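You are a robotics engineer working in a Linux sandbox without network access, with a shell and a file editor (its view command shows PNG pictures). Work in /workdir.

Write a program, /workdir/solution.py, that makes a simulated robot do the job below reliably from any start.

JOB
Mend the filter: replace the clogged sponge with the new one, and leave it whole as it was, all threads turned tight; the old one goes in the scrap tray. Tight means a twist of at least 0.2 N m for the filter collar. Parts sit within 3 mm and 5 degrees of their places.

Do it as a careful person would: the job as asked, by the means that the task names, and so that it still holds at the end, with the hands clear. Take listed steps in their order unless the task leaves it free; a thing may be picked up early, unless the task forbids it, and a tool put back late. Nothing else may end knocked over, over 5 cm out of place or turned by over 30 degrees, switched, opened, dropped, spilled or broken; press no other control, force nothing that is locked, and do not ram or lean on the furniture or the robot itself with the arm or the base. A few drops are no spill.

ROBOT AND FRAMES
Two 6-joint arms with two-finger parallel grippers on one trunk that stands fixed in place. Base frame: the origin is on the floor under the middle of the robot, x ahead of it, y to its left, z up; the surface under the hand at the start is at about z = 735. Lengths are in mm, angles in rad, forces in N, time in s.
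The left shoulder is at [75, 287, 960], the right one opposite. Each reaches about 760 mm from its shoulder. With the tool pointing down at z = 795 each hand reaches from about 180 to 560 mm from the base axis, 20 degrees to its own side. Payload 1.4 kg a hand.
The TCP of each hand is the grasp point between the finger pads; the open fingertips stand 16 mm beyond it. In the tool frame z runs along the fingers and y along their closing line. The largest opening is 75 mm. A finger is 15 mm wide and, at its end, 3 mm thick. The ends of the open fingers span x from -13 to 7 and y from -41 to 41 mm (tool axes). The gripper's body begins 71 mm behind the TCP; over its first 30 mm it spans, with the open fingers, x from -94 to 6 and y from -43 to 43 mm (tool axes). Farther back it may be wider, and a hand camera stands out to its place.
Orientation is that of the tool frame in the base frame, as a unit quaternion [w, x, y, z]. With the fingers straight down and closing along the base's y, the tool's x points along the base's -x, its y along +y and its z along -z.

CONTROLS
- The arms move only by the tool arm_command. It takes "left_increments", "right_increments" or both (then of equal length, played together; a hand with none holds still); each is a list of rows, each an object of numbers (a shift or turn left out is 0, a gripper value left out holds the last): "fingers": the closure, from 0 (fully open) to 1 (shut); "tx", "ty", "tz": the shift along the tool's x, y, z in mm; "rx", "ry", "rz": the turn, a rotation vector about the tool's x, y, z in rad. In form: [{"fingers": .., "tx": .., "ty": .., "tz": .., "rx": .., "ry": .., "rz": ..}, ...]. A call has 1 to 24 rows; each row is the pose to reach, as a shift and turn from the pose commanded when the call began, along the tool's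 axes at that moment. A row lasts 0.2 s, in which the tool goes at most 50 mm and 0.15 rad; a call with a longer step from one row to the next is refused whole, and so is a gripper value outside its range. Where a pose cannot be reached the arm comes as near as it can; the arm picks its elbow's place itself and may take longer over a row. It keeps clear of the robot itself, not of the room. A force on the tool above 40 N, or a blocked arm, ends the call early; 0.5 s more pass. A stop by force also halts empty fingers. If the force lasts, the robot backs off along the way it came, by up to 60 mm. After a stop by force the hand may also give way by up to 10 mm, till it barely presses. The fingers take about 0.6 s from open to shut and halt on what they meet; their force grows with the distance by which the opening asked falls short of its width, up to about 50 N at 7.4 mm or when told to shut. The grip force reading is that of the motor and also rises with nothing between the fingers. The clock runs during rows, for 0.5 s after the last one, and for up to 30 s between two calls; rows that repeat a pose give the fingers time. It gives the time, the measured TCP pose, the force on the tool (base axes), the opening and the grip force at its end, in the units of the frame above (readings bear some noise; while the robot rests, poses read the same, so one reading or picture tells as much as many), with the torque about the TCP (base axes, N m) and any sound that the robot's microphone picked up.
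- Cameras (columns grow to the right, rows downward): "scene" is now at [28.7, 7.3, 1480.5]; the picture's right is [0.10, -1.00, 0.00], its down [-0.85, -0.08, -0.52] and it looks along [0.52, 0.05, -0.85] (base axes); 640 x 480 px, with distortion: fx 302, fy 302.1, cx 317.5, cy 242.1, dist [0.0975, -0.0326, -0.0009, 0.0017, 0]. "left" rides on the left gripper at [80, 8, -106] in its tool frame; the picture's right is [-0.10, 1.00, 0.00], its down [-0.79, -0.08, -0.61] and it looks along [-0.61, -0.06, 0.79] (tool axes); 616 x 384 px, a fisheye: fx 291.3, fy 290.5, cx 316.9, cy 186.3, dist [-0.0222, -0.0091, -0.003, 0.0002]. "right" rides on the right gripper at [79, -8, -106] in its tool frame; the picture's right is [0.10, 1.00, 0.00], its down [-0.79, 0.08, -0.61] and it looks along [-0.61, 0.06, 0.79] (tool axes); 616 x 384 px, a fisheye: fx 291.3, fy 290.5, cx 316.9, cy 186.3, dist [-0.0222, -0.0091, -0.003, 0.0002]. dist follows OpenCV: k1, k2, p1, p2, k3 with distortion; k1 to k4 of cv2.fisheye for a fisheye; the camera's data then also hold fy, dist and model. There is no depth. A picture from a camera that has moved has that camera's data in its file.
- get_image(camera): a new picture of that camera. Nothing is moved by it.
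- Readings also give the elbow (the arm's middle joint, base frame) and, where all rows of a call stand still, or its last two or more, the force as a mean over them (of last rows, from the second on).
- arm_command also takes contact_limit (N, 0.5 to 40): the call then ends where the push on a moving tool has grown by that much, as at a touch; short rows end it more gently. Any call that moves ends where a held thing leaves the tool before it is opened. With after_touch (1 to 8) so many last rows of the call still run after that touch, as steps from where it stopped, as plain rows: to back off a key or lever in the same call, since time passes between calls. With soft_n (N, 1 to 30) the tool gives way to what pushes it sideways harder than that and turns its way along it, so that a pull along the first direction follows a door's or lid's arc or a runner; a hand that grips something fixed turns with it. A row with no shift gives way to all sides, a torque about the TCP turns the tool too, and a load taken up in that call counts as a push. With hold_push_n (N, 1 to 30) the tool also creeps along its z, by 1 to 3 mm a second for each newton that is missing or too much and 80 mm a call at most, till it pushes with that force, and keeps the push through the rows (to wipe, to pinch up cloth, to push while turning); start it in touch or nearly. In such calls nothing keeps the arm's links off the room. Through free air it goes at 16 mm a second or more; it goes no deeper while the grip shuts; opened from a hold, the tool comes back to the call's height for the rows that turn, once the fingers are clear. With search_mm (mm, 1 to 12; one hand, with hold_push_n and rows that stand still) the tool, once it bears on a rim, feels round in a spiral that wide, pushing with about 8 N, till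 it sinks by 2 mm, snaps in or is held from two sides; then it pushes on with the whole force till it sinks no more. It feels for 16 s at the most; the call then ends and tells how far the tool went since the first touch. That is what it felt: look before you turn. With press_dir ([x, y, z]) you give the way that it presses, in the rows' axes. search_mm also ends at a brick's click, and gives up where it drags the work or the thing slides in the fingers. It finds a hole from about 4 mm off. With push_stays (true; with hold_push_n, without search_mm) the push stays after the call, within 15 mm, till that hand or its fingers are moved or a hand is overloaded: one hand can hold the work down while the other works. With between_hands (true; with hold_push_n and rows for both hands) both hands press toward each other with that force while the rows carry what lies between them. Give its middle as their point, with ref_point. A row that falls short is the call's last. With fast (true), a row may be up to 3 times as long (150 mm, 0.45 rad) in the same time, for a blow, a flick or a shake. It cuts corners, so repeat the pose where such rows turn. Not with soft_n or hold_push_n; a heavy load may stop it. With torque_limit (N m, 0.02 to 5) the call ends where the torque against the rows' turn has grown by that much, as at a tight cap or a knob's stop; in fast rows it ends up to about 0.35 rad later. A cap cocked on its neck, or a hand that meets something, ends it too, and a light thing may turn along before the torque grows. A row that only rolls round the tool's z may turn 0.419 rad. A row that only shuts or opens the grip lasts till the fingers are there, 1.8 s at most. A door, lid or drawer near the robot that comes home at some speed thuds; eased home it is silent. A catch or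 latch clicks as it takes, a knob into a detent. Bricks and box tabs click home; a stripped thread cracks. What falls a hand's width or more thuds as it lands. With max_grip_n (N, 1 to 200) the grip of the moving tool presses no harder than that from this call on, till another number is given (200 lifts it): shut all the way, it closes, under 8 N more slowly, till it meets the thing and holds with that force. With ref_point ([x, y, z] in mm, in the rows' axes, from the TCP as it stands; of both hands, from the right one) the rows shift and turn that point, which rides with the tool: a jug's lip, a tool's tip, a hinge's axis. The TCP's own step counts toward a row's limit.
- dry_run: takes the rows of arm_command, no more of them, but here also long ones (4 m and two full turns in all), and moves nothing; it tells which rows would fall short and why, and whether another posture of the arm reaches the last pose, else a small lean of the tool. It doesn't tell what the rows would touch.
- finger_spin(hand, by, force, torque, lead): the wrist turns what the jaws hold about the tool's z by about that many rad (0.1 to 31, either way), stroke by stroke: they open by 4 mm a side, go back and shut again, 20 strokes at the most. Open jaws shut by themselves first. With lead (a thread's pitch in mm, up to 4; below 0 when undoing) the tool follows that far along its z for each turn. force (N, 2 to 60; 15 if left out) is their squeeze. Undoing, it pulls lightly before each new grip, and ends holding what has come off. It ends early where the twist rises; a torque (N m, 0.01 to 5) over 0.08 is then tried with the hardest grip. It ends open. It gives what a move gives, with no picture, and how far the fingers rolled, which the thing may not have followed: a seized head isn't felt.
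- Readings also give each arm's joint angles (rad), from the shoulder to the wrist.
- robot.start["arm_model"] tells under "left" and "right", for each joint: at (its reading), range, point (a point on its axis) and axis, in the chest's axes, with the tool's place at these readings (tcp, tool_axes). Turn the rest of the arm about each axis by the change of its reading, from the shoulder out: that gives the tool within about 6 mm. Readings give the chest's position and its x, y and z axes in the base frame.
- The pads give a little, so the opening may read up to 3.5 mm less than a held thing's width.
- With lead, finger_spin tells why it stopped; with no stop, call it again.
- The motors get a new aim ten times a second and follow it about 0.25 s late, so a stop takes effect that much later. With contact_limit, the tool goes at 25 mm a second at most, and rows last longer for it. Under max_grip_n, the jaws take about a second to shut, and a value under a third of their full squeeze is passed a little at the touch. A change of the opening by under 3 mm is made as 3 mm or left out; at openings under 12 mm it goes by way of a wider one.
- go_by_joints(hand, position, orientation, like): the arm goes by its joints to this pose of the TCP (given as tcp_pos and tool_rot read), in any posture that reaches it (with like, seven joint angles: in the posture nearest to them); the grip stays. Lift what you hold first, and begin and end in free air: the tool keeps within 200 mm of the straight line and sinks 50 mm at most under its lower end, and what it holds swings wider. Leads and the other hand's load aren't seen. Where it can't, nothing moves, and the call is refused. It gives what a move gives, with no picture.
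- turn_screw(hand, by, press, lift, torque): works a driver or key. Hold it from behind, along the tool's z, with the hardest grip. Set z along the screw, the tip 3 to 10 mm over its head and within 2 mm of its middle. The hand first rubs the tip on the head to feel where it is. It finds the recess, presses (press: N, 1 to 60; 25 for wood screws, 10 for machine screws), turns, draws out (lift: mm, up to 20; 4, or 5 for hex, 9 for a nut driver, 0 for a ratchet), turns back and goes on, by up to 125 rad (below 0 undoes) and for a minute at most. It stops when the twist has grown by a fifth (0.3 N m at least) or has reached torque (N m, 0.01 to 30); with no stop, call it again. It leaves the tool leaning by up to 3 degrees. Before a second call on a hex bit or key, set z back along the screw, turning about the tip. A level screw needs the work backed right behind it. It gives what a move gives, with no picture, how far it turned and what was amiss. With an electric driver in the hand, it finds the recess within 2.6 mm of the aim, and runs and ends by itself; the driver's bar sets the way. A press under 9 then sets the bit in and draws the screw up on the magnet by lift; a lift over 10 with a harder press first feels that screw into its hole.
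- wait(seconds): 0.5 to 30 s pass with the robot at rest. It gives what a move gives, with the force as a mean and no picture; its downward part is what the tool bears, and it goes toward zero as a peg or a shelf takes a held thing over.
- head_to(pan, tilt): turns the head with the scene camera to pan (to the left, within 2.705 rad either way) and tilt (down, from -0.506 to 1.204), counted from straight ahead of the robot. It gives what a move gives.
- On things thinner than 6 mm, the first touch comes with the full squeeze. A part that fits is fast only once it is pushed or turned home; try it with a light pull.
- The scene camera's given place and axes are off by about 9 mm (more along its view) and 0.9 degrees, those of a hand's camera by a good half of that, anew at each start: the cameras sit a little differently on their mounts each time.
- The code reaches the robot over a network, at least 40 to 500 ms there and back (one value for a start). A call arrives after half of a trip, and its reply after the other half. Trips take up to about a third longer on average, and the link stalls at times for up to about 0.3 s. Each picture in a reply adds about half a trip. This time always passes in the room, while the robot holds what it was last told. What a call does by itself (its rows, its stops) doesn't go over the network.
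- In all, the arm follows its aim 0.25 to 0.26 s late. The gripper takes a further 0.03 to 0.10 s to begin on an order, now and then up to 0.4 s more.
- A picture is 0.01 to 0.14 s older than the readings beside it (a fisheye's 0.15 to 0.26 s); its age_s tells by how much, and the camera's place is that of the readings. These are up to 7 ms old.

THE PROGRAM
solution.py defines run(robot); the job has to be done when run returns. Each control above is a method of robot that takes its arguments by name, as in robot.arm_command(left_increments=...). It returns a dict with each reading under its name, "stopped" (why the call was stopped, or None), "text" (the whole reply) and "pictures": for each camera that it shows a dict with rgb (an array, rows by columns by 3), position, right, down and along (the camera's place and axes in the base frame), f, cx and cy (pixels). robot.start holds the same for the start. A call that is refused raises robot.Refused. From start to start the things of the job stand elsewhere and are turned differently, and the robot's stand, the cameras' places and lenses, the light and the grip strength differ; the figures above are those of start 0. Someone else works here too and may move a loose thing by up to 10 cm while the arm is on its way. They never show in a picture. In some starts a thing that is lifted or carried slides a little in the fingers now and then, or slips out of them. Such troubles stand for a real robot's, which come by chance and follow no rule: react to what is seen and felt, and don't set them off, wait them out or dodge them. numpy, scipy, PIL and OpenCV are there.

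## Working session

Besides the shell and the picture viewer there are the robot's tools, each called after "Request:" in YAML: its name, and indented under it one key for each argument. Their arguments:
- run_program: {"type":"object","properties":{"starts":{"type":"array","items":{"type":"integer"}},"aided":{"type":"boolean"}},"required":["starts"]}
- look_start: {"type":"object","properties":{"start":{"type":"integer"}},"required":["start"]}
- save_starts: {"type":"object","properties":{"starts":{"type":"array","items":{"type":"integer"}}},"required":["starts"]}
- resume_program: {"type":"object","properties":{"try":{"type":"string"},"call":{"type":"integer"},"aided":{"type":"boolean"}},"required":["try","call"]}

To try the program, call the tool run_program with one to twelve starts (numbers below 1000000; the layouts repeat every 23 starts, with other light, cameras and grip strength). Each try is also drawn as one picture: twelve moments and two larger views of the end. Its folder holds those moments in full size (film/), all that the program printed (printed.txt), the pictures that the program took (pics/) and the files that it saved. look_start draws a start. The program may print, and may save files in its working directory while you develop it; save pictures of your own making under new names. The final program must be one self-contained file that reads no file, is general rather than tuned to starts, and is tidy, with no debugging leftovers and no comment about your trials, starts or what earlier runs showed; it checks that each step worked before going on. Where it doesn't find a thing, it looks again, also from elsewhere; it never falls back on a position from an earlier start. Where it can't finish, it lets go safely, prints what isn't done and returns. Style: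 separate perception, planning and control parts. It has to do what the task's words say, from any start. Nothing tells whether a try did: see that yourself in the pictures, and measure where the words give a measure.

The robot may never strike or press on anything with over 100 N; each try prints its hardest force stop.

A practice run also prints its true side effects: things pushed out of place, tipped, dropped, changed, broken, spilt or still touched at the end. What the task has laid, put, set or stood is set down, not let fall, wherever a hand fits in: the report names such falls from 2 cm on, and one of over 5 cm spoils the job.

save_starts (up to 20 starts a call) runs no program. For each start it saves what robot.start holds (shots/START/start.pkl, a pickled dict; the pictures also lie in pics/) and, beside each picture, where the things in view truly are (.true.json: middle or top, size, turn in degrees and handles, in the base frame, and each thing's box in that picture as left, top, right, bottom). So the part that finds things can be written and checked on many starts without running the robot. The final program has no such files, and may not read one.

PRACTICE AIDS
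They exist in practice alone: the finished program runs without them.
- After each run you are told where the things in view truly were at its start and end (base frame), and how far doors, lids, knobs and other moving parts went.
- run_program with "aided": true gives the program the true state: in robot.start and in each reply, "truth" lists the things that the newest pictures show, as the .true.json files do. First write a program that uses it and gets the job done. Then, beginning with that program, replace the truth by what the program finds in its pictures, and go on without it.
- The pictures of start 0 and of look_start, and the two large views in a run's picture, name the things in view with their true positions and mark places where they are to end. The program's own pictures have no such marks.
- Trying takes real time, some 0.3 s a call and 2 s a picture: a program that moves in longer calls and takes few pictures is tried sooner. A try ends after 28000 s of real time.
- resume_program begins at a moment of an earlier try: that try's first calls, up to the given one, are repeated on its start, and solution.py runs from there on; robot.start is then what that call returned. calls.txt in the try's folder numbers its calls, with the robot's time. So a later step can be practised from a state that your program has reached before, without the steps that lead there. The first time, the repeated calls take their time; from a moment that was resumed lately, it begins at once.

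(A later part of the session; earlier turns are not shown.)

```bash
cd /workdir && wc -l src/*.py && cat src/a_geometry.py src/b_vision.py
```

```text
   140 src/a_geometry.py
   334 src/b_vision.py
    90 src/c_gripper.py
   246 src/d_parts.py
   397 src/e_planning.py
   256 src/f_arm.py
   331 src/g_handling.py
   420 src/h_job.py
  2214 total
"""Mends the aquarium filter: swaps its clogged sponge for the new one and puts it together again."""

import itertools
import re

import cv2
import numpy as np
from scipy.ndimage import gaussian_filter1d, uniform_filter1d
from scipy.spatial import ConvexHull
from scipy.spatial.distance import cdist
from scipy.spatial.transform import Rotation

# =============================================================================
# Geometry
# =============================================================================

UP = np.array([0.0, 0.0, 1.0])


def unit(v):
    v = np.asarray(v, float)
    return v / (np.linalg.norm(v, axis=-1, keepdims=True) + 1e-12)


def norm(v):
    return float(np.linalg.norm(v))


def turn(vector):
    return cv2.Rodrigues(np.array(vector, float))[0]


def rotvec(matrix):
    return Rotation.from_matrix(matrix).as_rotvec()


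def angle_between(a, b):
    return float(np.arctan2(norm(np.cross(a, b)), np.dot(a, b)))


def swing(a, b):
    """The smallest rotation that takes direction a to direction b."""
    return turn(unit(np.cross(a, b)) * angle_between(a, b))


def heading(yaw):
    return np.array([np.cos(yaw), np.sin(yaw), 0.0])


def bearing(v):
    return float(np.arctan2(v[1], v[0]))


def level(v):
    """The horizontal part of v."""
    return np.asarray(v, float) * (1, 1, 0)


def plane_grid(half_x, half_y, step):
    x, y = np.meshgrid(np.arange(-(half_x // step), half_x // step + 1), np.arange(-(half_y // step), half_y // step + 1))
    return step * np.column_stack([x.ravel(), y.ravel(), np.zeros(x.size)])


class Pose:
    """A rigid frame: origin p, and axes as the columns of R."""

    def __init__(self, p=(0.0, 0.0, 0.0), R=None):
        self.p = np.array(p, float)
        self.R = np.eye(3) if R is None else np.array(R, float)

    @staticmethod
    def along(p, axis):
        return Pose(p, swing(UP, unit(axis)))

    @staticmethod
    def upright(p, yaw=0.0):
        return Pose(p, turn(UP * yaw))

    @property
    def axis(self):
        return self.R[:, 2]

    @property
    def standing(self):
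        return self.axis[2] > 0.9

    def __mul__(self, other):
        return Pose(self.p + self.R @ other.p, self.R @ other.R)

    def inverse(self):
        return Pose(-self.R.T @ self.p, self.R.T)

    def apply(self, points):
        return np.asarray(points, float) @ self.R.T + self.p

    def local(self, points):
        return (np.asarray(points, float) - self.p) @ self.R

    def shifted(self, offset):
        return Pose(self.p + offset, self.R)

    def raised(self, height):
        """The frame moved along its own z."""
        return self.shifted(self.axis * height)

    def turned(self, rotation, about):
        return Pose(about + rotation @ (self.p - about), rotation @ self.R)

    def laid_on(self, other):
        """The frame moved onto another one's origin and z axis, with as little spin as can be."""
        return Pose(other.p, swing(self.axis, other.axis) @ self.R)

    def toward(self, other, share):
        return Pose(self.p + share * (other.p - self.p), self.R @ turn(share * rotvec(self.R.T @ other.R)))

    def gap(self, other):
        """Distance (mm) and angle (rad) to another pose."""
        return norm(other.p - self.p), norm(rotvec(self.R.T @ other.R))


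def box_distance(local, half):
    """Distance from points to a box round the origin; below zero inside it."""
    out = np.abs(local) - half
    return np.linalg.norm(np.maximum(out, 0), axis=1) + np.minimum(out.max(axis=1), 0)


class Box:
    """A solid that can hide things from a camera and be in an arm's way."""

    def __init__(self, pose, half):
        self.pose, self.half = pose, np.array(half, float)

    def hits(self, origin, rays):
        start, local = self.pose.local(origin), rays @ self.pose.R + 1e-9
        ends = np.array([(side * self.half - start) / local for side in (-1, 1)])
        enter, leave = ends.min(axis=0).max(axis=1), ends.max(axis=0).min(axis=1)
        return np.where((enter <= leave) & (enter > 0), enter, np.inf), None

    def distance(self, points):
        return box_distance(self.pose.local(points), self.half)


# =============================================================================
# Perception: pictures, colours and outline fitting
# =============================================================================

# Mean and spread of (red/green, blue/green, brightness) in logs, after balancing on the work board.
COLOURS = {
    "board": ((0.18, -0.32, -0.05), (0.04, 0.07, 0.25)),
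    "green": ((-0.70, -0.45, -0.55), (0.30, 0.20, 0.45)),
    "blue": ((-0.56, 0.37, -0.45), (0.28, 0.15, 0.50)),
    "brown": ((0.19, -0.45, -0.85), (0.07, 0.14, 0.35)),
    "dark": ((0.02, -0.03, -1.05), (0.08, 0.10, 0.45)),
    "pale": ((-0.02, -0.09, -0.08), (0.055, 0.065, 0.35)),
}
CLUTTER = 0.04  # likelihood of a pixel being none of these
PROBE_DEPTH = 4.5  # colours are compared this far inside and outside an outline


class View:
    """A picture with its camera: projection both ways and per-pixel colour classes."""

    def __init__(self, picture, pose=None, gripper=None):
        self.rgb = np.asarray(picture["rgb"]).astype(np.float32)
        self.height, self.width = self.rgb.shape[:2]
        self.focal = np.array([picture["f"], picture.get("fy", picture["f"])], float)
        self.centre = np.array([picture["cx"], picture["cy"]], float)
        self.dist = np.asarray(picture.get("dist", np.zeros(5)), float)
        self.fisheye = picture.get("model") == "fisheye"
        axes = np.column_stack([picture["right"], picture["down"], picture["along"]])
        self.pose = pose or Pose(picture["position"], axes)
        self.gripper = gripper
        self._balance()
        self._shares = self._clear = None

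    def _balance(self):
        logs = np.log(cv2.GaussianBlur(self.rgb, (0, 0), 0.7) + 8.0)
        tone = np.dstack([logs[..., 0] - logs[..., 1], logs[..., 2] - logs[..., 1], logs[..., 1]])
        sample = tone[::3, ::3].reshape(-1, 3)
        board = np.array([0.19, -0.33, np.log(140.0)])
        for _ in range(6):
            near = (np.abs(sample - board) < (0.08, 0.09, 0.6)).all(axis=1)
            if near.sum() < 150:
                break
            board = np.median(sample[near], axis=0)
        self.tone = (tone - board + (0.18, -0.32, 0.0)).astype(np.float32)
        self.colour = (self.rgb / np.exp(board[2])).astype(np.float32)

    def share(self, name):
        """Per pixel, the probability that it shows this colour."""
        if self._shares is None:
            likely = {key: np.exp(-0.5 * (((self.tone - np.float32(mean)) / np.float32(spread)) ** 2).sum(axis=2))
                      for key, (mean, spread) in COLOURS.items()}
            total = sum(likely.values()) + CLUTTER
            self._shares = {key: (value / total).astype(np.float32) for key, value in likely.items()}
        return self._shares[name]

    def clear(self):
        """Per pixel, 1 where it shows the room and 0 on the gripper or the lens's border."""
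        if self._clear is None:
            grid = np.stack(np.meshgrid(np.arange(1.5, self.width, 4), np.arange(1.5, self.height, 4)), axis=-1)
            free = self.shows(grid, 0.0)
            if self.gripper:
                free &= np.isinf(self.gripper.hits(self.pose.p, self.rays(grid.reshape(-1, 2)))[0]).reshape(free.shape)
            self._clear = cv2.resize(free.astype(np.float32), (self.width, self.height))
        return self._clear

    def _bend(self, theta):
        k, t2 = self.dist, theta ** 2
        return theta * (1 + t2 * (k[0] + t2 * (k[1] + t2 * (k[2] + t2 * k[3]))))

    def _distort(self, xy):
        k1, k2, p1, p2, k3 = self.dist
        x, y = xy[..., 0], xy[..., 1]
        r2 = np.minimum(x * x + y * y, 3.0)
        gain = 1 + r2 * (k1 + r2 * (k2 + r2 * k3))
        return np.stack([x * gain + 2 * p1 * x * y + p2 * (r2 + 2 * x * x),
                         y * gain + p1 * (r2 + 2 * y * y) + 2 * p2 * x * y], axis=-1)

    def project(self, points):
        local = self.pose.local(points)
        if self.fisheye:
            radial = np.hypot(local[..., 0], local[..., 1]) + 1e-9
            theta = np.minimum(np.arctan2(radial, local[..., 2]), 1.5)
            flat = local[..., :2] * (self._bend(theta) / radial)[..., None]
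        else:
            flat = self._distort(local[..., :2] / np.maximum(local[..., 2:], 1.0))
        return flat * self.focal + self.centre

    def rays(self, pixels):
        flat = (np.asarray(pixels, float) - self.centre) / self.focal
        if self.fisheye:
            bent = np.linalg.norm(flat, axis=-1) + 1e-9
            theta = bent.copy()
            for _ in range(6):
                theta = np.minimum(theta + bent - self._bend(theta), 1.5)
            local = np.concatenate([flat * (np.sin(theta) / bent)[..., None], np.cos(theta)[..., None]], axis=-1)
        else:
            xy = flat.copy()
            for _ in range(8):
                xy += flat - self._distort(xy)
            local = unit(np.concatenate([xy, np.ones_like(xy[..., :1])], axis=-1))
        return local @ self.pose.R.T

    def open_to(self, points, solids):
        """For each point, whether none of the solids stands before it."""
        depth = np.linalg.norm(points - self.pose.p, axis=1)
        return np.all([depth > 0] + [solid.hits(self.pose.p, unit(points - self.pose.p))[0] > depth
                                     for solid in solids], axis=0)

    def shows(self, pixels, margin=4.0):
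        pixels = np.asarray(pixels)
        inside = ((pixels > margin) & (pixels < (self.width - 1 - margin, self.height - 1 - margin))).all(axis=-1)
        if self.fisheye:
            inside &= np.linalg.norm(pixels - self.centre, axis=-1) < 292 - margin
        return inside

    @staticmethod
    def sample(image, pixels):
        """The image at a table of pixels; zero outside it."""
        pixels = np.clip(pixels, -9, 9999).astype(np.float32)
        return np.concatenate([cv2.remap(image, part[..., 0], part[..., 1], cv2.INTER_LINEAR)
                               for part in np.array_split(pixels, len(pixels) // 30000 + 1)])


class Edges:
    """Edge evidence along the outward normals of a predicted outline.

    An edge counts for more if it has the expected colour inside; one of no known colour counts by its contrast.
    """

    STEP = 0.5

    def __init__(self, view, pixels, normals, colours, reach):
        self.pixels, self.normals = pixels, normals
        pad = 8
        count = int(reach / self.STEP) + pad
        offsets = np.arange(-count, count + 1) * self.STEP
        lines = pixels[:, None] + normals[:, None] * offsets[None, :, None]
        tangents = normals[:, None, ::-1] * (1, -1)
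        profile = sum(view.sample(view.colour, lines + shift * tangents) for shift in (-1.2, 0, 1.2)) / 3
        slope = gaussian_filter1d(profile, 1.3, axis=1, order=1) / self.STEP
        level = uniform_filter1d(profile.mean(axis=2), 11, axis=1) + 0.3
        grey = slope.mean(axis=2, keepdims=True)
        strength = np.sqrt(grey[..., 0] ** 2 + 2.0 * ((slope - grey) ** 2).sum(axis=2)) / level
        own = np.zeros(strength.shape, np.float32)
        for name in set(colours) & set(COLOURS):
            rows = colours == name
            own[rows] = view.sample(view.share(name), lines[rows])
        own = uniform_filter1d(own, 5, axis=1)
        inner, outer = np.roll(own, 5, axis=1), np.roll(own, -5, axis=1)
        inner[~np.isin(colours, list(COLOURS))] = 0.6
        before, after = np.roll(strength, 1, axis=1), np.roll(strength, -1, axis=1)
        peak = (strength >= before) & (strength > after)
        contrast = strength ** 2 / (strength ** 2 + 0.035 ** 2)
        weight = peak * contrast * (0.1 + 0.9 * inner) * (1.0 - 0.9 * outer)
        shift = 0.5 * (before - after) / np.minimum(before - 2 * strength + after, -1e-9)
        weight[:, :pad] = weight[:, -pad:] = 0
        best = np.argsort(-weight, axis=1)[:, :6]
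        self.weight = np.take_along_axis(weight, best, axis=1)
        self.offset = offsets[best] + self.STEP * np.clip(np.take_along_axis(shift, best, axis=1), -1, 1)

    def match(self, pixels, blur):
        """For the outline moved to these pixels: the way to its edges, and the belief in each."""
        at = ((pixels - self.pixels) * self.normals).sum(axis=-1)
        miss = self.offset - at[..., None]
        near = self.weight * np.exp(-0.5 * (miss / blur) ** 2)
        total = near.sum(axis=-1)
        return (near * miss).sum(axis=-1) / (total + 1e-9), total / (total + 0.12)


def cylinder_hits(origin, rays, radius, low, high):
    """Distance along each ray to an upright cylinder round the z axis (inf for a miss)."""
    a = rays[:, 0] ** 2 + rays[:, 1] ** 2 + 1e-12
    b = rays[:, 0] * origin[0] + rays[:, 1] * origin[1]
    root = b * b - a * (origin[0] ** 2 + origin[1] ** 2 - radius ** 2)
    half = np.sqrt(np.maximum(root, 0))
    rise = np.where(np.abs(rays[:, 2]) < 1e-9, 1e-9, rays[:, 2])
    t0, t1 = (low - origin[2]) / rise, (high - origin[2]) / rise
    enter = np.maximum((-b - half) / a, np.minimum(t0, t1))
    leave = np.minimum((-b + half) / a, np.maximum(t0, t1))
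    return np.where((root > 0) & (enter <= leave) & (enter > 0), enter, np.inf)


class Body:
    """A stack of cylinders (radius, bottom, top, colour) on one axis, at a pose; it may be squashed along its y."""

    def __init__(self, shape, pose, squash=1.0):
        self.shape, self.pose = list(shape), pose
        self.scale = np.array([1.0, squash, 1.0])
        self.match = 0.0  # how well its colours were found in a picture
        self.quality = 0.0  # how much of its outline was
        self.seen_height = 0.0  # the mean height of that outline

    @property
    def radius(self):
        return max(radius for radius, _, _, _ in self.shape)

    @property
    def height(self):
        return max(high for _, _, high, _ in self.shape)

    @property
    def middle(self):
        return self.pose.apply(UP * self.height / 2)

    def distance(self, points):
        local = self.pose.local(points)
        radial = np.hypot(local[:, 0], local[:, 1])
        return np.min([box_distance(np.column_stack([radial, local[:, 2] - (low + high) / 2]), (radius, (high - low) / 2))
                       for radius, low, high, _ in self.shape], axis=0)

    def hits(self, origin, rays):
        """Distance to the body along each ray, and the index of the cylinder that is met."""
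        start, local = self.pose.local(origin) / self.scale, rays @ self.pose.R / self.scale
        depths = np.array([cylinder_hits(start, local, r, low, high) for r, low, high, _ in self.shape])
        return depths.min(axis=0), depths.argmin(axis=0)

    def _contours(self, eye, spacing):
        """Rims and flanks as seen from eye: points, tangents, points inside and cylinder indices."""
        found = []
        for index, (radius, low, high, _) in enumerate(self.shape):
            angles = np.linspace(0, 2 * np.pi, max(12, int(2 * np.pi * radius / spacing)), endpoint=False)
            ring = np.column_stack([np.cos(angles), np.sin(angles), 0 * angles])
            facing = (ring[:, :2] * (eye[:2] - radius * ring[:, :2])).sum(axis=1) > 0
            for level, open_face in ((low, eye[2] < low), (high, eye[2] > high)):
                rim = ring[facing != open_face] if high - low > 0.5 else ring[int(level == low)::2]
                points = rim * radius + UP * level
                found.append((points, np.cross(UP, rim), 0.9 * rim * radius + UP * (0.9 * level + 0.05 * (low + high)),
                              np.full(len(rim), index)))
            distance = np.hypot(eye[0], eye[1])
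            if distance > 1.1 * radius and high - low > spacing:
                levels = np.arange(low + spacing / 2, high, spacing)[:, None] * UP
                for side in (-1, 1):
                    flank = radius * heading(np.arctan2(eye[1], eye[0]) + side * np.arccos(radius / distance))
                    found.append((levels + flank, 0 * levels + UP, levels + 0.9 * flank, np.full(len(levels), index)))
        return [np.concatenate(column) for column in zip(*found)]

    def outline(self, view, others=(), masked=True):
        """Visible colour borders: points in the body's frame, their image normals and inner colours."""
        eye = self.pose.local(view.pose.p)
        *vectors, index = self._contours(eye / self.scale, max(1.5, norm(eye) / 110))
        points, tangents, inside = np.array(vectors) * self.scale
        pixels = view.project(self.pose.apply(points))
        normals = unit(view.project(self.pose.apply(points + 0.1 * tangents)) - pixels)[:, ::-1] * (1, -1)
        normals *= np.sign(((pixels - view.project(self.pose.apply(inside))) * normals).sum(axis=1))[:, None]
        colours = np.array([part[3] for part in self.shape])
        depth = np.linalg.norm(points - eye, axis=1)
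        inner_rays, outer_rays = view.rays(pixels - 1.5 * normals), view.rays(pixels + 1.5 * normals)
        inner_depth, inner = self.hits(view.pose.p, inner_rays)
        outer_depth, outer = self.hits(view.pose.p, outer_rays)
        keep = view.shows(pixels) & np.isfinite(inner_depth) & (inner == index)
        keep &= np.isinf(outer_depth) | ((colours[outer] != colours[index]) & (outer_depth > depth - 4))
        gripper = view.gripper if masked else None
        for other in list(others) + ([gripper] if gripper else []):
            for rays in (inner_rays, outer_rays):
                keep &= other.hits(view.pose.p, rays)[0] > depth
        if gripper:
            keep &= (colours[index] != "dark") | np.isinf(gripper.hits(view.pose.p, outer_rays)[0])
        return points[keep], normals[keep], colours[index][keep]

    def seek(self, view, shifts, others=()):
        """Move the body by the one of these shifts that puts it best on its colours in the picture."""
        points, normals, colours = self.outline(view, masked=False)
        self.match = 0.0
        if len(points) < 12 or not len(shifts):
            return self
        thinned = slice(None, None, len(points) // 90 + 1)
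        points, normals, colours = self.pose.apply(points[thinned]), normals[thinned], colours[thinned]
        pixels = view.project(points)
        outward = PROBE_DEPTH * unit(view.rays(pixels + normals) - view.rays(pixels))

        def own_colour(probes, rows):
            found = np.zeros(probes.shape[:2])
            for name in set(colours[rows]):
                columns = colours[rows] == name
                found[:, columns] = view.sample(view.share(name), probes[:, columns])
            return found

        few = slice(None, None, 6)
        rough = view.project((points - outward)[few] + shifts[:, None])
        shifts = shifts[np.argsort(-(own_colour(rough, few) * view.sample(view.clear(), rough)).sum(axis=1))[:900]]
        inner, outer = (view.project(points + side * outward + shifts[:, None]) for side in (-1, 1))
        shown = view.sample(view.clear(), inner) * view.open_to(
            (points - outward + shifts[:, None]).reshape(-1, 3), others).reshape(inner.shape[:2])
        evidence = own_colour(inner, slice(None)) * (1 - 0.9 * own_colour(outer, slice(None)))
        score = (shown * evidence).sum(axis=1) / np.maximum(shown.sum(axis=1), 0.6 * len(points))
        self.pose, self.match = self.pose.shifted(shifts[score.argmax()]), float(score.max())
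        return self

    def snap(self, view, shifts):
        """Move the body by the one of these shifts that puts most of its outline on edges of any colour."""
        points, normals, _ = self.outline(view)
        self.match = 0.0
        if len(points) < 12:
            return self
        thinned = slice(None, None, len(points) // 150 + 1)
        pixels = view.project(self.pose.apply(points[thinned]) + shifts[:, None])
        inner, outer = (view.sample(view.colour, pixels + side * normals[thinned]) for side in (-2.0, 2.0))
        step = ((inner - outer) ** 2).sum(axis=2) / ((inner + outer).mean(axis=2) + 0.3) ** 2
        score = (step / (step + 0.1 ** 2)).mean(axis=1)
        self.pose, self.match = self.pose.shifted(shifts[score.argmax()]), float(score.max())
        return self

    def fit(self, view, slack, lean, others=()):
        """Move the body onto its outline in the picture.

        slack (mm) and lean (rad) tell how well its place and its axis are known beforehand.
        """
        prior = self.pose
        middle = UP * np.mean([part[2] for part in self.shape])
        scale = view.focal[0] / norm(prior.apply(middle) - view.pose.p)
        reach = float(np.clip(2.0 * slack * scale, 5, 40))
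        stiffness = np.diag([slack ** -2] * 3 + [lean ** -2] * 2)
        for blurs in ((reach / 2, reach / 3, reach / 4.5, 2.0), (2.0, 1.5, 1.2), (1.2, 1.0, 0.8)):
            points, normals, colours = self.outline(view, others)
            if len(points) < 12:
                self.quality = 0.0
                return self
            edges = Edges(view, view.project(self.pose.apply(points)), normals, colours, 2 * blurs[0] + 2)
            for blur in np.repeat(blurs, 3):
                placed, pivot = self.pose.apply(points), self.pose.apply(middle)
                pixels = view.project(placed)
                miss, belief = edges.match(pixels, blur)
                pull = np.column_stack([((view.project(placed + 0.1 * e) - pixels) * normals).sum(axis=1) / 0.1
                                        for e in np.eye(3)])
                tilts = self.pose.R[:, :2]
                jacobian = np.hstack([pull, np.cross(placed - pivot, pull) @ tilts])
                weighted = jacobian.T * belief / max(blur, 1.5) ** 2
                off = np.r_[pivot - prior.apply(middle), np.cross(prior.axis, self.pose.axis) @ tilts]
                step = np.linalg.solve(weighted @ jacobian + stiffness, weighted @ miss - stiffness @ off)
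                self.pose = self.pose.turned(turn(tilts @ step[3:]), pivot).shifted(step[:3])
        self.quality, self.seen_height = float(np.sum(belief) / max(len(points), 30)), float(points[:, 2].mean())
        return self
```

```bash
cd /workdir && cat src/c_gripper.py src/d_parts.py
```

```text
# =============================================================================
# Perception: the gripper as its own camera sees it
# =============================================================================

FULL_OPENING = 75.0
TIP_REACH = 16.0  # the fingertips stand this far beyond the TCP
# Outline of a finger from its camera, in tool axes with y from the pad: outer edge, tip, back edge.
FINGER_OUTLINE = np.array([(6, 18.2, -37.5), (6, 7.1, -11), (6, 2.4, 16), (6, 0, 16), (-8, 0, 16), (-33.8, 0, -21.5)])
FINGER_PIECES = (
    [(x, y, z) for z, back, thick in ((17, -9, 3.4), (-11, -28, 8.2)) for x in (7, back) for y in (-0.7, thick)],
    [(x, y, z) for z, back, thick in ((-11, -28, 8.2), (-45, -52, 23), (-66, -70, 26))
     for x in (7, back) for y in (-0.7, thick)],
)
GRIPPER_BODY = [(x, y, z) for x in (-94, 7) for y in (-43, 43) for z in (-110, -58)]


class Gripper:
    """The fingers and their body as convex pieces, for telling what they hide."""

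    def __init__(self, tool, opening):
        self.pose = tool
        pieces = [(np.array(piece, float) + (0, opening / 2, 0)) * (1, side, 1)
                  for piece in FINGER_PIECES for side in (-1, 1)]
        self.planes = [ConvexHull(piece).equations for piece in pieces + [GRIPPER_BODY]]

    def hits(self, origin, rays):
        start, local = self.pose.local(origin), rays @ self.pose.R
        depth = np.full(len(rays), np.inf)
        for planes in self.planes:
            speed = local @ planes[:, :3].T
            speed[np.abs(speed) < 1e-9] = 1e-9
            t = -(planes[:, :3] @ start + planes[:, 3]) / speed
            enter = np.where(speed < 0, t, -np.inf).max(axis=1)
            leave = np.where(speed > 0, t, np.inf).min(axis=1)
            depth = np.minimum(depth, np.where((enter <= leave) & (enter > 0), enter, np.inf))
        return depth, None


def finger_outline(opening):
    """Points on the outline of both fingers, with tangents that run the same way round each."""
    shares = (np.linspace(0.05, 0.9, 10), np.linspace(0.1, 0.9, 10), (0.4, 0.5, 0.6), (0.3, 0.5, 0.7),
              np.linspace(0.1, 1.0, 12))
    points, tangents = [], []
    for side in (-1, 1):
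        corners = (FINGER_OUTLINE + (0, opening / 2, 0)) * (1, side, 1)
        for start, end, along in list(zip(corners, corners[1:], shares))[:5 if opening > 40 else 3]:
            points += [start + share * (end - start) for share in along]
            tangents += [side * unit(end - start)] * len(along)
    return np.array(points), np.array(tangents)


def calibrate_mount(nominal, shots):
    """The camera's true pose on the gripper, from pictures of the fingers: [(picture, opening)].

    Returns the pose and the share of the fingers' outline that was found.
    """
    views = [(View(picture, nominal), *finger_outline(opening)) for picture, opening in shots]

    def mount(error):
        return Pose(nominal.p + error[:3], turn(error[3:] / 200) @ nominal.R)

    def project(error):
        for view, _, _ in views:
            view.pose = mount(error)
        return [view.project(points) for view, points, _ in views]

    def evidence(error, reach):
        found = []
        for (view, points, tangents), pixels in zip(views, project(error)):
            normals = unit(view.project(points + 0.1 * tangents) - pixels)[:, ::-1] * (-1, 1)
            found.append(Edges(view, pixels, normals, np.full(len(points), "dark"), reach))
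        return found

    steps = np.arange(-13.5, 13.6, 1.5)
    grid = np.stack(np.meshgrid(steps, steps, steps), axis=-1).reshape(-1, 3)
    score = np.mean([edges.match(view.project(points[None] - grid[:, None]), 2.0)[1].mean(axis=1)
                     for edges, (view, points, _) in zip(evidence(np.zeros(6), 34), views)], axis=0)
    error = np.r_[grid[np.argmax(score - 0.0003 * (grid ** 2).sum(axis=1))], 0, 0, 0]
    stiffness = np.diag(np.array([4.0, 4.0, 4.0, 1.1, 1.1, 1.1]) ** -2)
    for blur in (2.5, 2.0, 1.5, 1.2, 1.0, 1.0):
        found = evidence(error, 7)
        miss, belief = map(np.concatenate, zip(*[edges.match(edges.pixels, blur) for edges in found]))
        jacobian = np.column_stack([
            np.concatenate([((pixels - edges.pixels) * edges.normals).sum(axis=1) / 0.1
                            for pixels, edges in zip(project(error + 0.1 * e), found)]) for e in np.eye(6)])
        weighted = jacobian.T * belief
        error += np.linalg.solve(weighted @ jacobian + stiffness, weighted @ miss - stiffness @ error)
    return mount(error), float(belief.mean())


# =============================================================================
# Perception: the things of the job
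# =============================================================================

BOARD_Z = 744.0
BOARD_HALF = (310.0, 275.0)
LEAFLET_FACE = Pose((138, 0, 130), turn((0, -1.047, 0)))  # in the board's frame; its x runs up the page
LEAFLET_HALF = (150.0, 210.0)
TRAY_HALF, TRAY_RIM, TRAY_FLOOR = 60.0, 22.0, 4.0

# Shapes as stacks of (radius, bottom, top, colour), from each part's own underside.
FOOT = [(54.6, 0, 10.7, "dark"), (30.4, 10.7, 40, "dark")]
POST = [(12.0, 40, 106, "dark"), (7.5, 106, 122, "dark")]
OLD_SPONGE = [(29, 0, 50, "brown")]
NEW_SPONGE = [(29, 0, 50, "blue")]
COLLAR = [(21.9, -0.7, 14.4, "green")]
TUBE = [(15.6, 0.5, 16.6, "pale"), (11.3, 16.6, 86, "pale")]
# The hard parts from close by, with their top face and its bore, which show in any light.
COLLAR_DETAIL = [(22.3, 0, 4.2, "green"), (19.9, 4.2, 16.6, "green"), (20.0, 16.6, 16.7, "face"),
                 (12.9, 16.7, 16.8, "bore")]
TUBE_DETAIL = [(15.3, 0, 16.1, "pale"), (11.0, 16.1, 84.8, "pale"), (11.1, 84.8, 84.9, "face"),
               (8.6, 84.9, 85.0, "bore")]
NECK_TOP, POST_TOP = (high for _, _, high, _ in POST)

# The robot's own mounting plate and the mast of its head.
TRUNK = (Box(Pose((31, 0, 760)), (112, 402, 161)), Box(Pose((-10, 0, 1200)), (45, 45, 320)))

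GOOD_MATCH, GOOD_FIT = 0.25, 0.42


class Part(Body):
    """A part of the filter. Its pose is None while it is not known where it is."""

    def __init__(self, name, shape, seat, grip_height, grip_width, detail=None, soft=False):
        super().__init__(shape, None)
        self.detail = detail or shape
        self.name = name
        self.seat = seat  # height of its underside in the finished filter
        self.grip_height, self.grip_width = grip_height, grip_width
        self.soft = soft  # it is squashed to its grip width, not gripped hard

    @property
    def reversible(self):
        return len(self.shape) == 1

    def resting_poses(self, point):
        """The ways in which it can stand or lie on the board at a point."""
        ground = level(point) + UP * BOARD_Z
        slope = (self.shape[-1][0] - self.radius) / (self.height - self.shape[0][2] + 1.0)
        turns = np.arange(0, np.pi if self.reversible else 2 * np.pi, np.pi / 8)
        lying = [Pose.along(ground + UP * self.radius - heading(yaw) * self.height / 2, heading(yaw) + UP * slope)
                 for yaw in turns]
        return [Pose(ground)] + lying


class Filter(Body):
    """The foot with the parts that sit on it."""

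    name, soft, reversible = "filter", False, False

    def __init__(self, parts):
        super().__init__(FOOT, None)
        self.levels = {}
        for part in parts:
            self.add(part, part.seat)

    @property
    def handle(self):
        """The height and the width at which it can be gripped as a whole."""
        return max([(self.levels[part] + part.grip_height, part.grip_width) for part in self.levels if not part.soft],
                   default=(113.0, 21.0))

    def add(self, part, height):
        self.levels[part] = height
        self._restack()

    def remove(self, part):
        if part in self.levels:
            part.pose = self.pose.raised(self.levels.pop(part))
            self._restack()

    def without(self, part):
        return Body(self._stack([other for other in self.levels if other is not part]), self.pose)

    def resting_poses(self, point):
        return [Pose(level(point) + UP * BOARD_Z)]

    def _stack(self, parts):
        shape = FOOT + [(radius, low + self.levels[part], high + self.levels[part], colour)
                        for part in parts for radius, low, high, colour in part.shape]
        covered = max(high for _, _, high, _ in shape)
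        return shape + [(radius, max(low, covered), high, colour) for radius, low, high, colour in POST
                        if high > covered + 3]

    def _restack(self):
        self.shape = self._stack(self.levels)


class Scene:
    """What is known of where things are."""

    def __init__(self):
        self.old_sponge = Part("clogged sponge", OLD_SPONGE, 40.0, 36.0, 55.0, soft=True)
        self.new_sponge = Part("new sponge", NEW_SPONGE, 40.0, 36.0, 55.0, soft=True)
        self.collar = Part("collar", COLLAR, 90.0, 19.0, 42.0, COLLAR_DETAIL)
        self.tube = Part("lift tube", TUBE, 108.0, 72.0, 20.0, TUBE_DETAIL)
        self.parts = (self.old_sponge, self.new_sponge, self.collar, self.tube)
        self.filter = Filter((self.old_sponge, self.collar, self.tube))
        self.board = self.leaflet = self.tray = None
        self.carried = set()

    def place_board(self, pose):
        self.board = pose
        self.leaflet = Box(pose * LEAFLET_FACE.raised(-90), (LEAFLET_HALF[0] + 5, LEAFLET_HALF[1] + 5, 95))

    def place_tray(self, pose):
        self.tray = Box(pose.raised(TRAY_RIM / 2), (TRAY_HALF, TRAY_HALF, TRAY_RIM / 2))

    def pose_of(self, part):
        return self.filter.pose.raised(self.filter.levels[part]) if part in self.filter.levels else part.pose

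    def host_of(self, part):
        return self.filter if part in self.filter.levels else part

    def in_tray(self, part):
        if self.tray is None or part in self.filter.levels or part in self.carried or part.pose is None:
            return False
        x, y, z = self.tray.pose.local(part.middle)
        return max(abs(x), abs(y)) < TRAY_HALF - 20 and z < 32

    def solids(self, *but):
        """All that stands on the board or belongs to the trunk."""
        loose = [part for part in self.parts if part not in self.filter.levels and part not in self.carried]
        return [solid for solid in (self.filter, self.leaflet, self.tray, *loose, *TRUNK)
                if solid is not None and solid.pose is not None and solid not in but]

    def over_board(self, points, border):
        return (np.abs(self.board.local(points)[:, :2]) < np.add(BOARD_HALF, border)).all(axis=1)

    def floor_points(self, step, border=0.0):
        """Points on the board, and up to border beyond it, where something can stand."""
        points = self.board.apply(plane_grid(BOARD_HALF[0] + border, BOARD_HALF[1] + border, step))
        return points[self.leaflet.distance(points + UP * 10) > 0]


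def match_rectangles(view, rectangles, places, yaws, step):
    """The pose on the board's plane at which rectangles best enclose what their images show.

    Each rectangle is (frame, half sizes, image). Returns the pose and its contrast, from 0 to 1.
    """
    along = np.linspace(-0.85, 0.85, 7)
    sides = [(np.column_stack([0 * along + x + y * along, 0 * along + y + x * along, 0 * along]), np.array([x, y, 0]))
             for x, y in ((1, 0), (-1, 0), (0, 1), (0, -1))]
    size = max(max(half) for _, half, _ in rectangles)

    def contrast(places, yaw, band):
        total = 0.0
        for frame, half, image in rectangles:
            for sign in (-1, 1):
                probes = frame.apply(np.vstack([edge * (*half, 0) + sign * band * out for edge, out in sides]))
                pixels = view.project(probes @ turn(UP * yaw).T + places[:, None])
                total -= sign * (view.sample(image, pixels) * view.sample(view.clear(), pixels)).mean(axis=1)
        return total / len(rectangles)

    while True:
        scores = np.array([contrast(places, yaw, max(step, 7.0)) + contrast(places, yaw, max(2 * step, 12.0))
                           for yaw in yaws]) / 2
        row, column = np.unravel_index(scores.argmax(), scores.shape)
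        if step < 3:
            return Pose.upright(places[column], yaws[row]), float(scores.max())
        step /= 2
        places, yaws = places[column] + plane_grid(3 * step, 3 * step, step), yaws[row] + np.arange(-3, 4) * step / size


def find_board(view):
    """The work board with its leaflet, or None."""
    paper = ((view.tone[..., 2] > 0) & (view.tone[..., 1] > -0.2)).astype(np.float32)
    rectangles = [(Pose(), BOARD_HALF, view.share("board")), (LEAFLET_FACE, LEAFLET_HALF, paper)]
    places = plane_grid(300, 560, 24) + (480, 0, BOARD_Z)
    pose, contrast = match_rectangles(view, rectangles, places, np.arange(-1.5, 1.51, 0.09), 24)
    return pose if contrast > 0.2 else None


def find_tray(view, scene, points):
    """The tray near one of these points and how clearly it shows, or None."""
    others = scene.solids(scene.tray, scene.old_sponge)
    for solid in others:
        points = points[solid.distance(points + UP * 5) > 0.7 * TRAY_HALF]
    points = points[view.open_to(points, [solid for solid in others if isinstance(solid, Box)])]
    if not len(points):
        return None, 0.0
    metal = (1 - view.share("board")) * (1 - view.share("blue")) * (view.tone[..., 2] > -1.0)
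    rectangle = (Pose(UP * 0.6 * TRAY_RIM), (TRAY_HALF, TRAY_HALF), metal.astype(np.float32))
    pose, contrast = match_rectangles(view, [rectangle], points, np.arange(0, np.pi / 2, 0.2), 10)
    return (pose if contrast > 0.3 else None), contrast


def find_body(view, shape, poses, shifts, others, slack=12.0, lean=0.06, detail=None):
    """The shape as it shows near one of these poses, moved by one of the shifts; or None."""
    guesses = sorted((Body(shape, pose).seek(view, shifts, others) for pose in poses), key=lambda body: -body.match)
    found = []
    for body in [body for body in guesses[:4] if body.match > max(GOOD_MATCH, 0.7 * guesses[0].match)]:
        rough = body.pose
        body.fit(view, slack, lean, others).fit(view, 4.0, lean / 2, others)
        refined = [Body(detail, start).fit(view, 2.5, lean / 2, others).fit(view, 4.0, lean, others)
                   for start in ((rough, body.pose) if detail else ())]
        found += [(fitted.quality + body.match, fitted) for fitted in refined or [body]]
    best = max(found, key=lambda option: option[0], default=(0, None))[1]
    return best if best and best.quality > GOOD_FIT else None


def find_anywhere(view, scene, thing):
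    """A thing wherever it shows on the board, standing or lying; or None."""
    others = scene.solids(thing, *([] if thing is scene.tube else [scene.tray]))
    points = scene.floor_points(5.0, 50.0)
    points = points[view.shows(view.project(points))]
    if not len(points):
        return None
    centre = points[np.linalg.norm(points - np.median(points, axis=0), axis=1).argmin()]
    rough = Body(thing.shape, Pose(centre)).seek(view, points - centre, others)
    return find_body(view, thing.shape, thing.resting_poses(rough.pose.p), plane_grid(50, 50, 4.0), others, lean=0.1)


def find_held(view, part, pose, opening):
    """A part between the fingers, near the pose at which it was taken; or None."""
    squash = min(1.0, opening / (2 * part.radius)) if part.soft else 1.0
    body = Body(part.detail, pose, squash).fit(view, 1.5, 0.03).fit(view, 1.5, 0.05)
    tool = view.gripper.pose
    slides = plane_grid(7, 22, 1.2) @ np.array([pose.R[:, 0], pose.axis, UP])
    guesses = [Body(part.detail, pose.turned(turn(tool.R[:, 1] * pitch), tool.p), squash).snap(view, slides)
               for pitch in np.arange(-0.42, 0.43, 0.06)]
    for guess in sorted(guesses, key=lambda guess: -guess.match)[:4]:
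        if guess.fit(view, 1.5, 0.05).fit(view, 1.5, 0.05).quality > body.quality + 0.04:
            body = guess
    return body if body.quality > (0.5 if part.soft else 0.62) else None


def find_level(view, scene, part, low, high):
    """The height between low and high at which a part shows on the filter's axis, or None."""
    rest = scene.filter.without(part)
    body = Body(part.shape, rest.pose).seek(view, np.arange(low, high + 0.1)[:, None] * rest.pose.axis)
    body.fit(view, 2.0, 0.01, [Body(FOOT, rest.pose)])
    place = rest.pose.local(body.pose.p)
    return float(place[2]) if body.match > GOOD_MATCH and body.quality > GOOD_FIT and norm(place[:2]) < 5 else None
```

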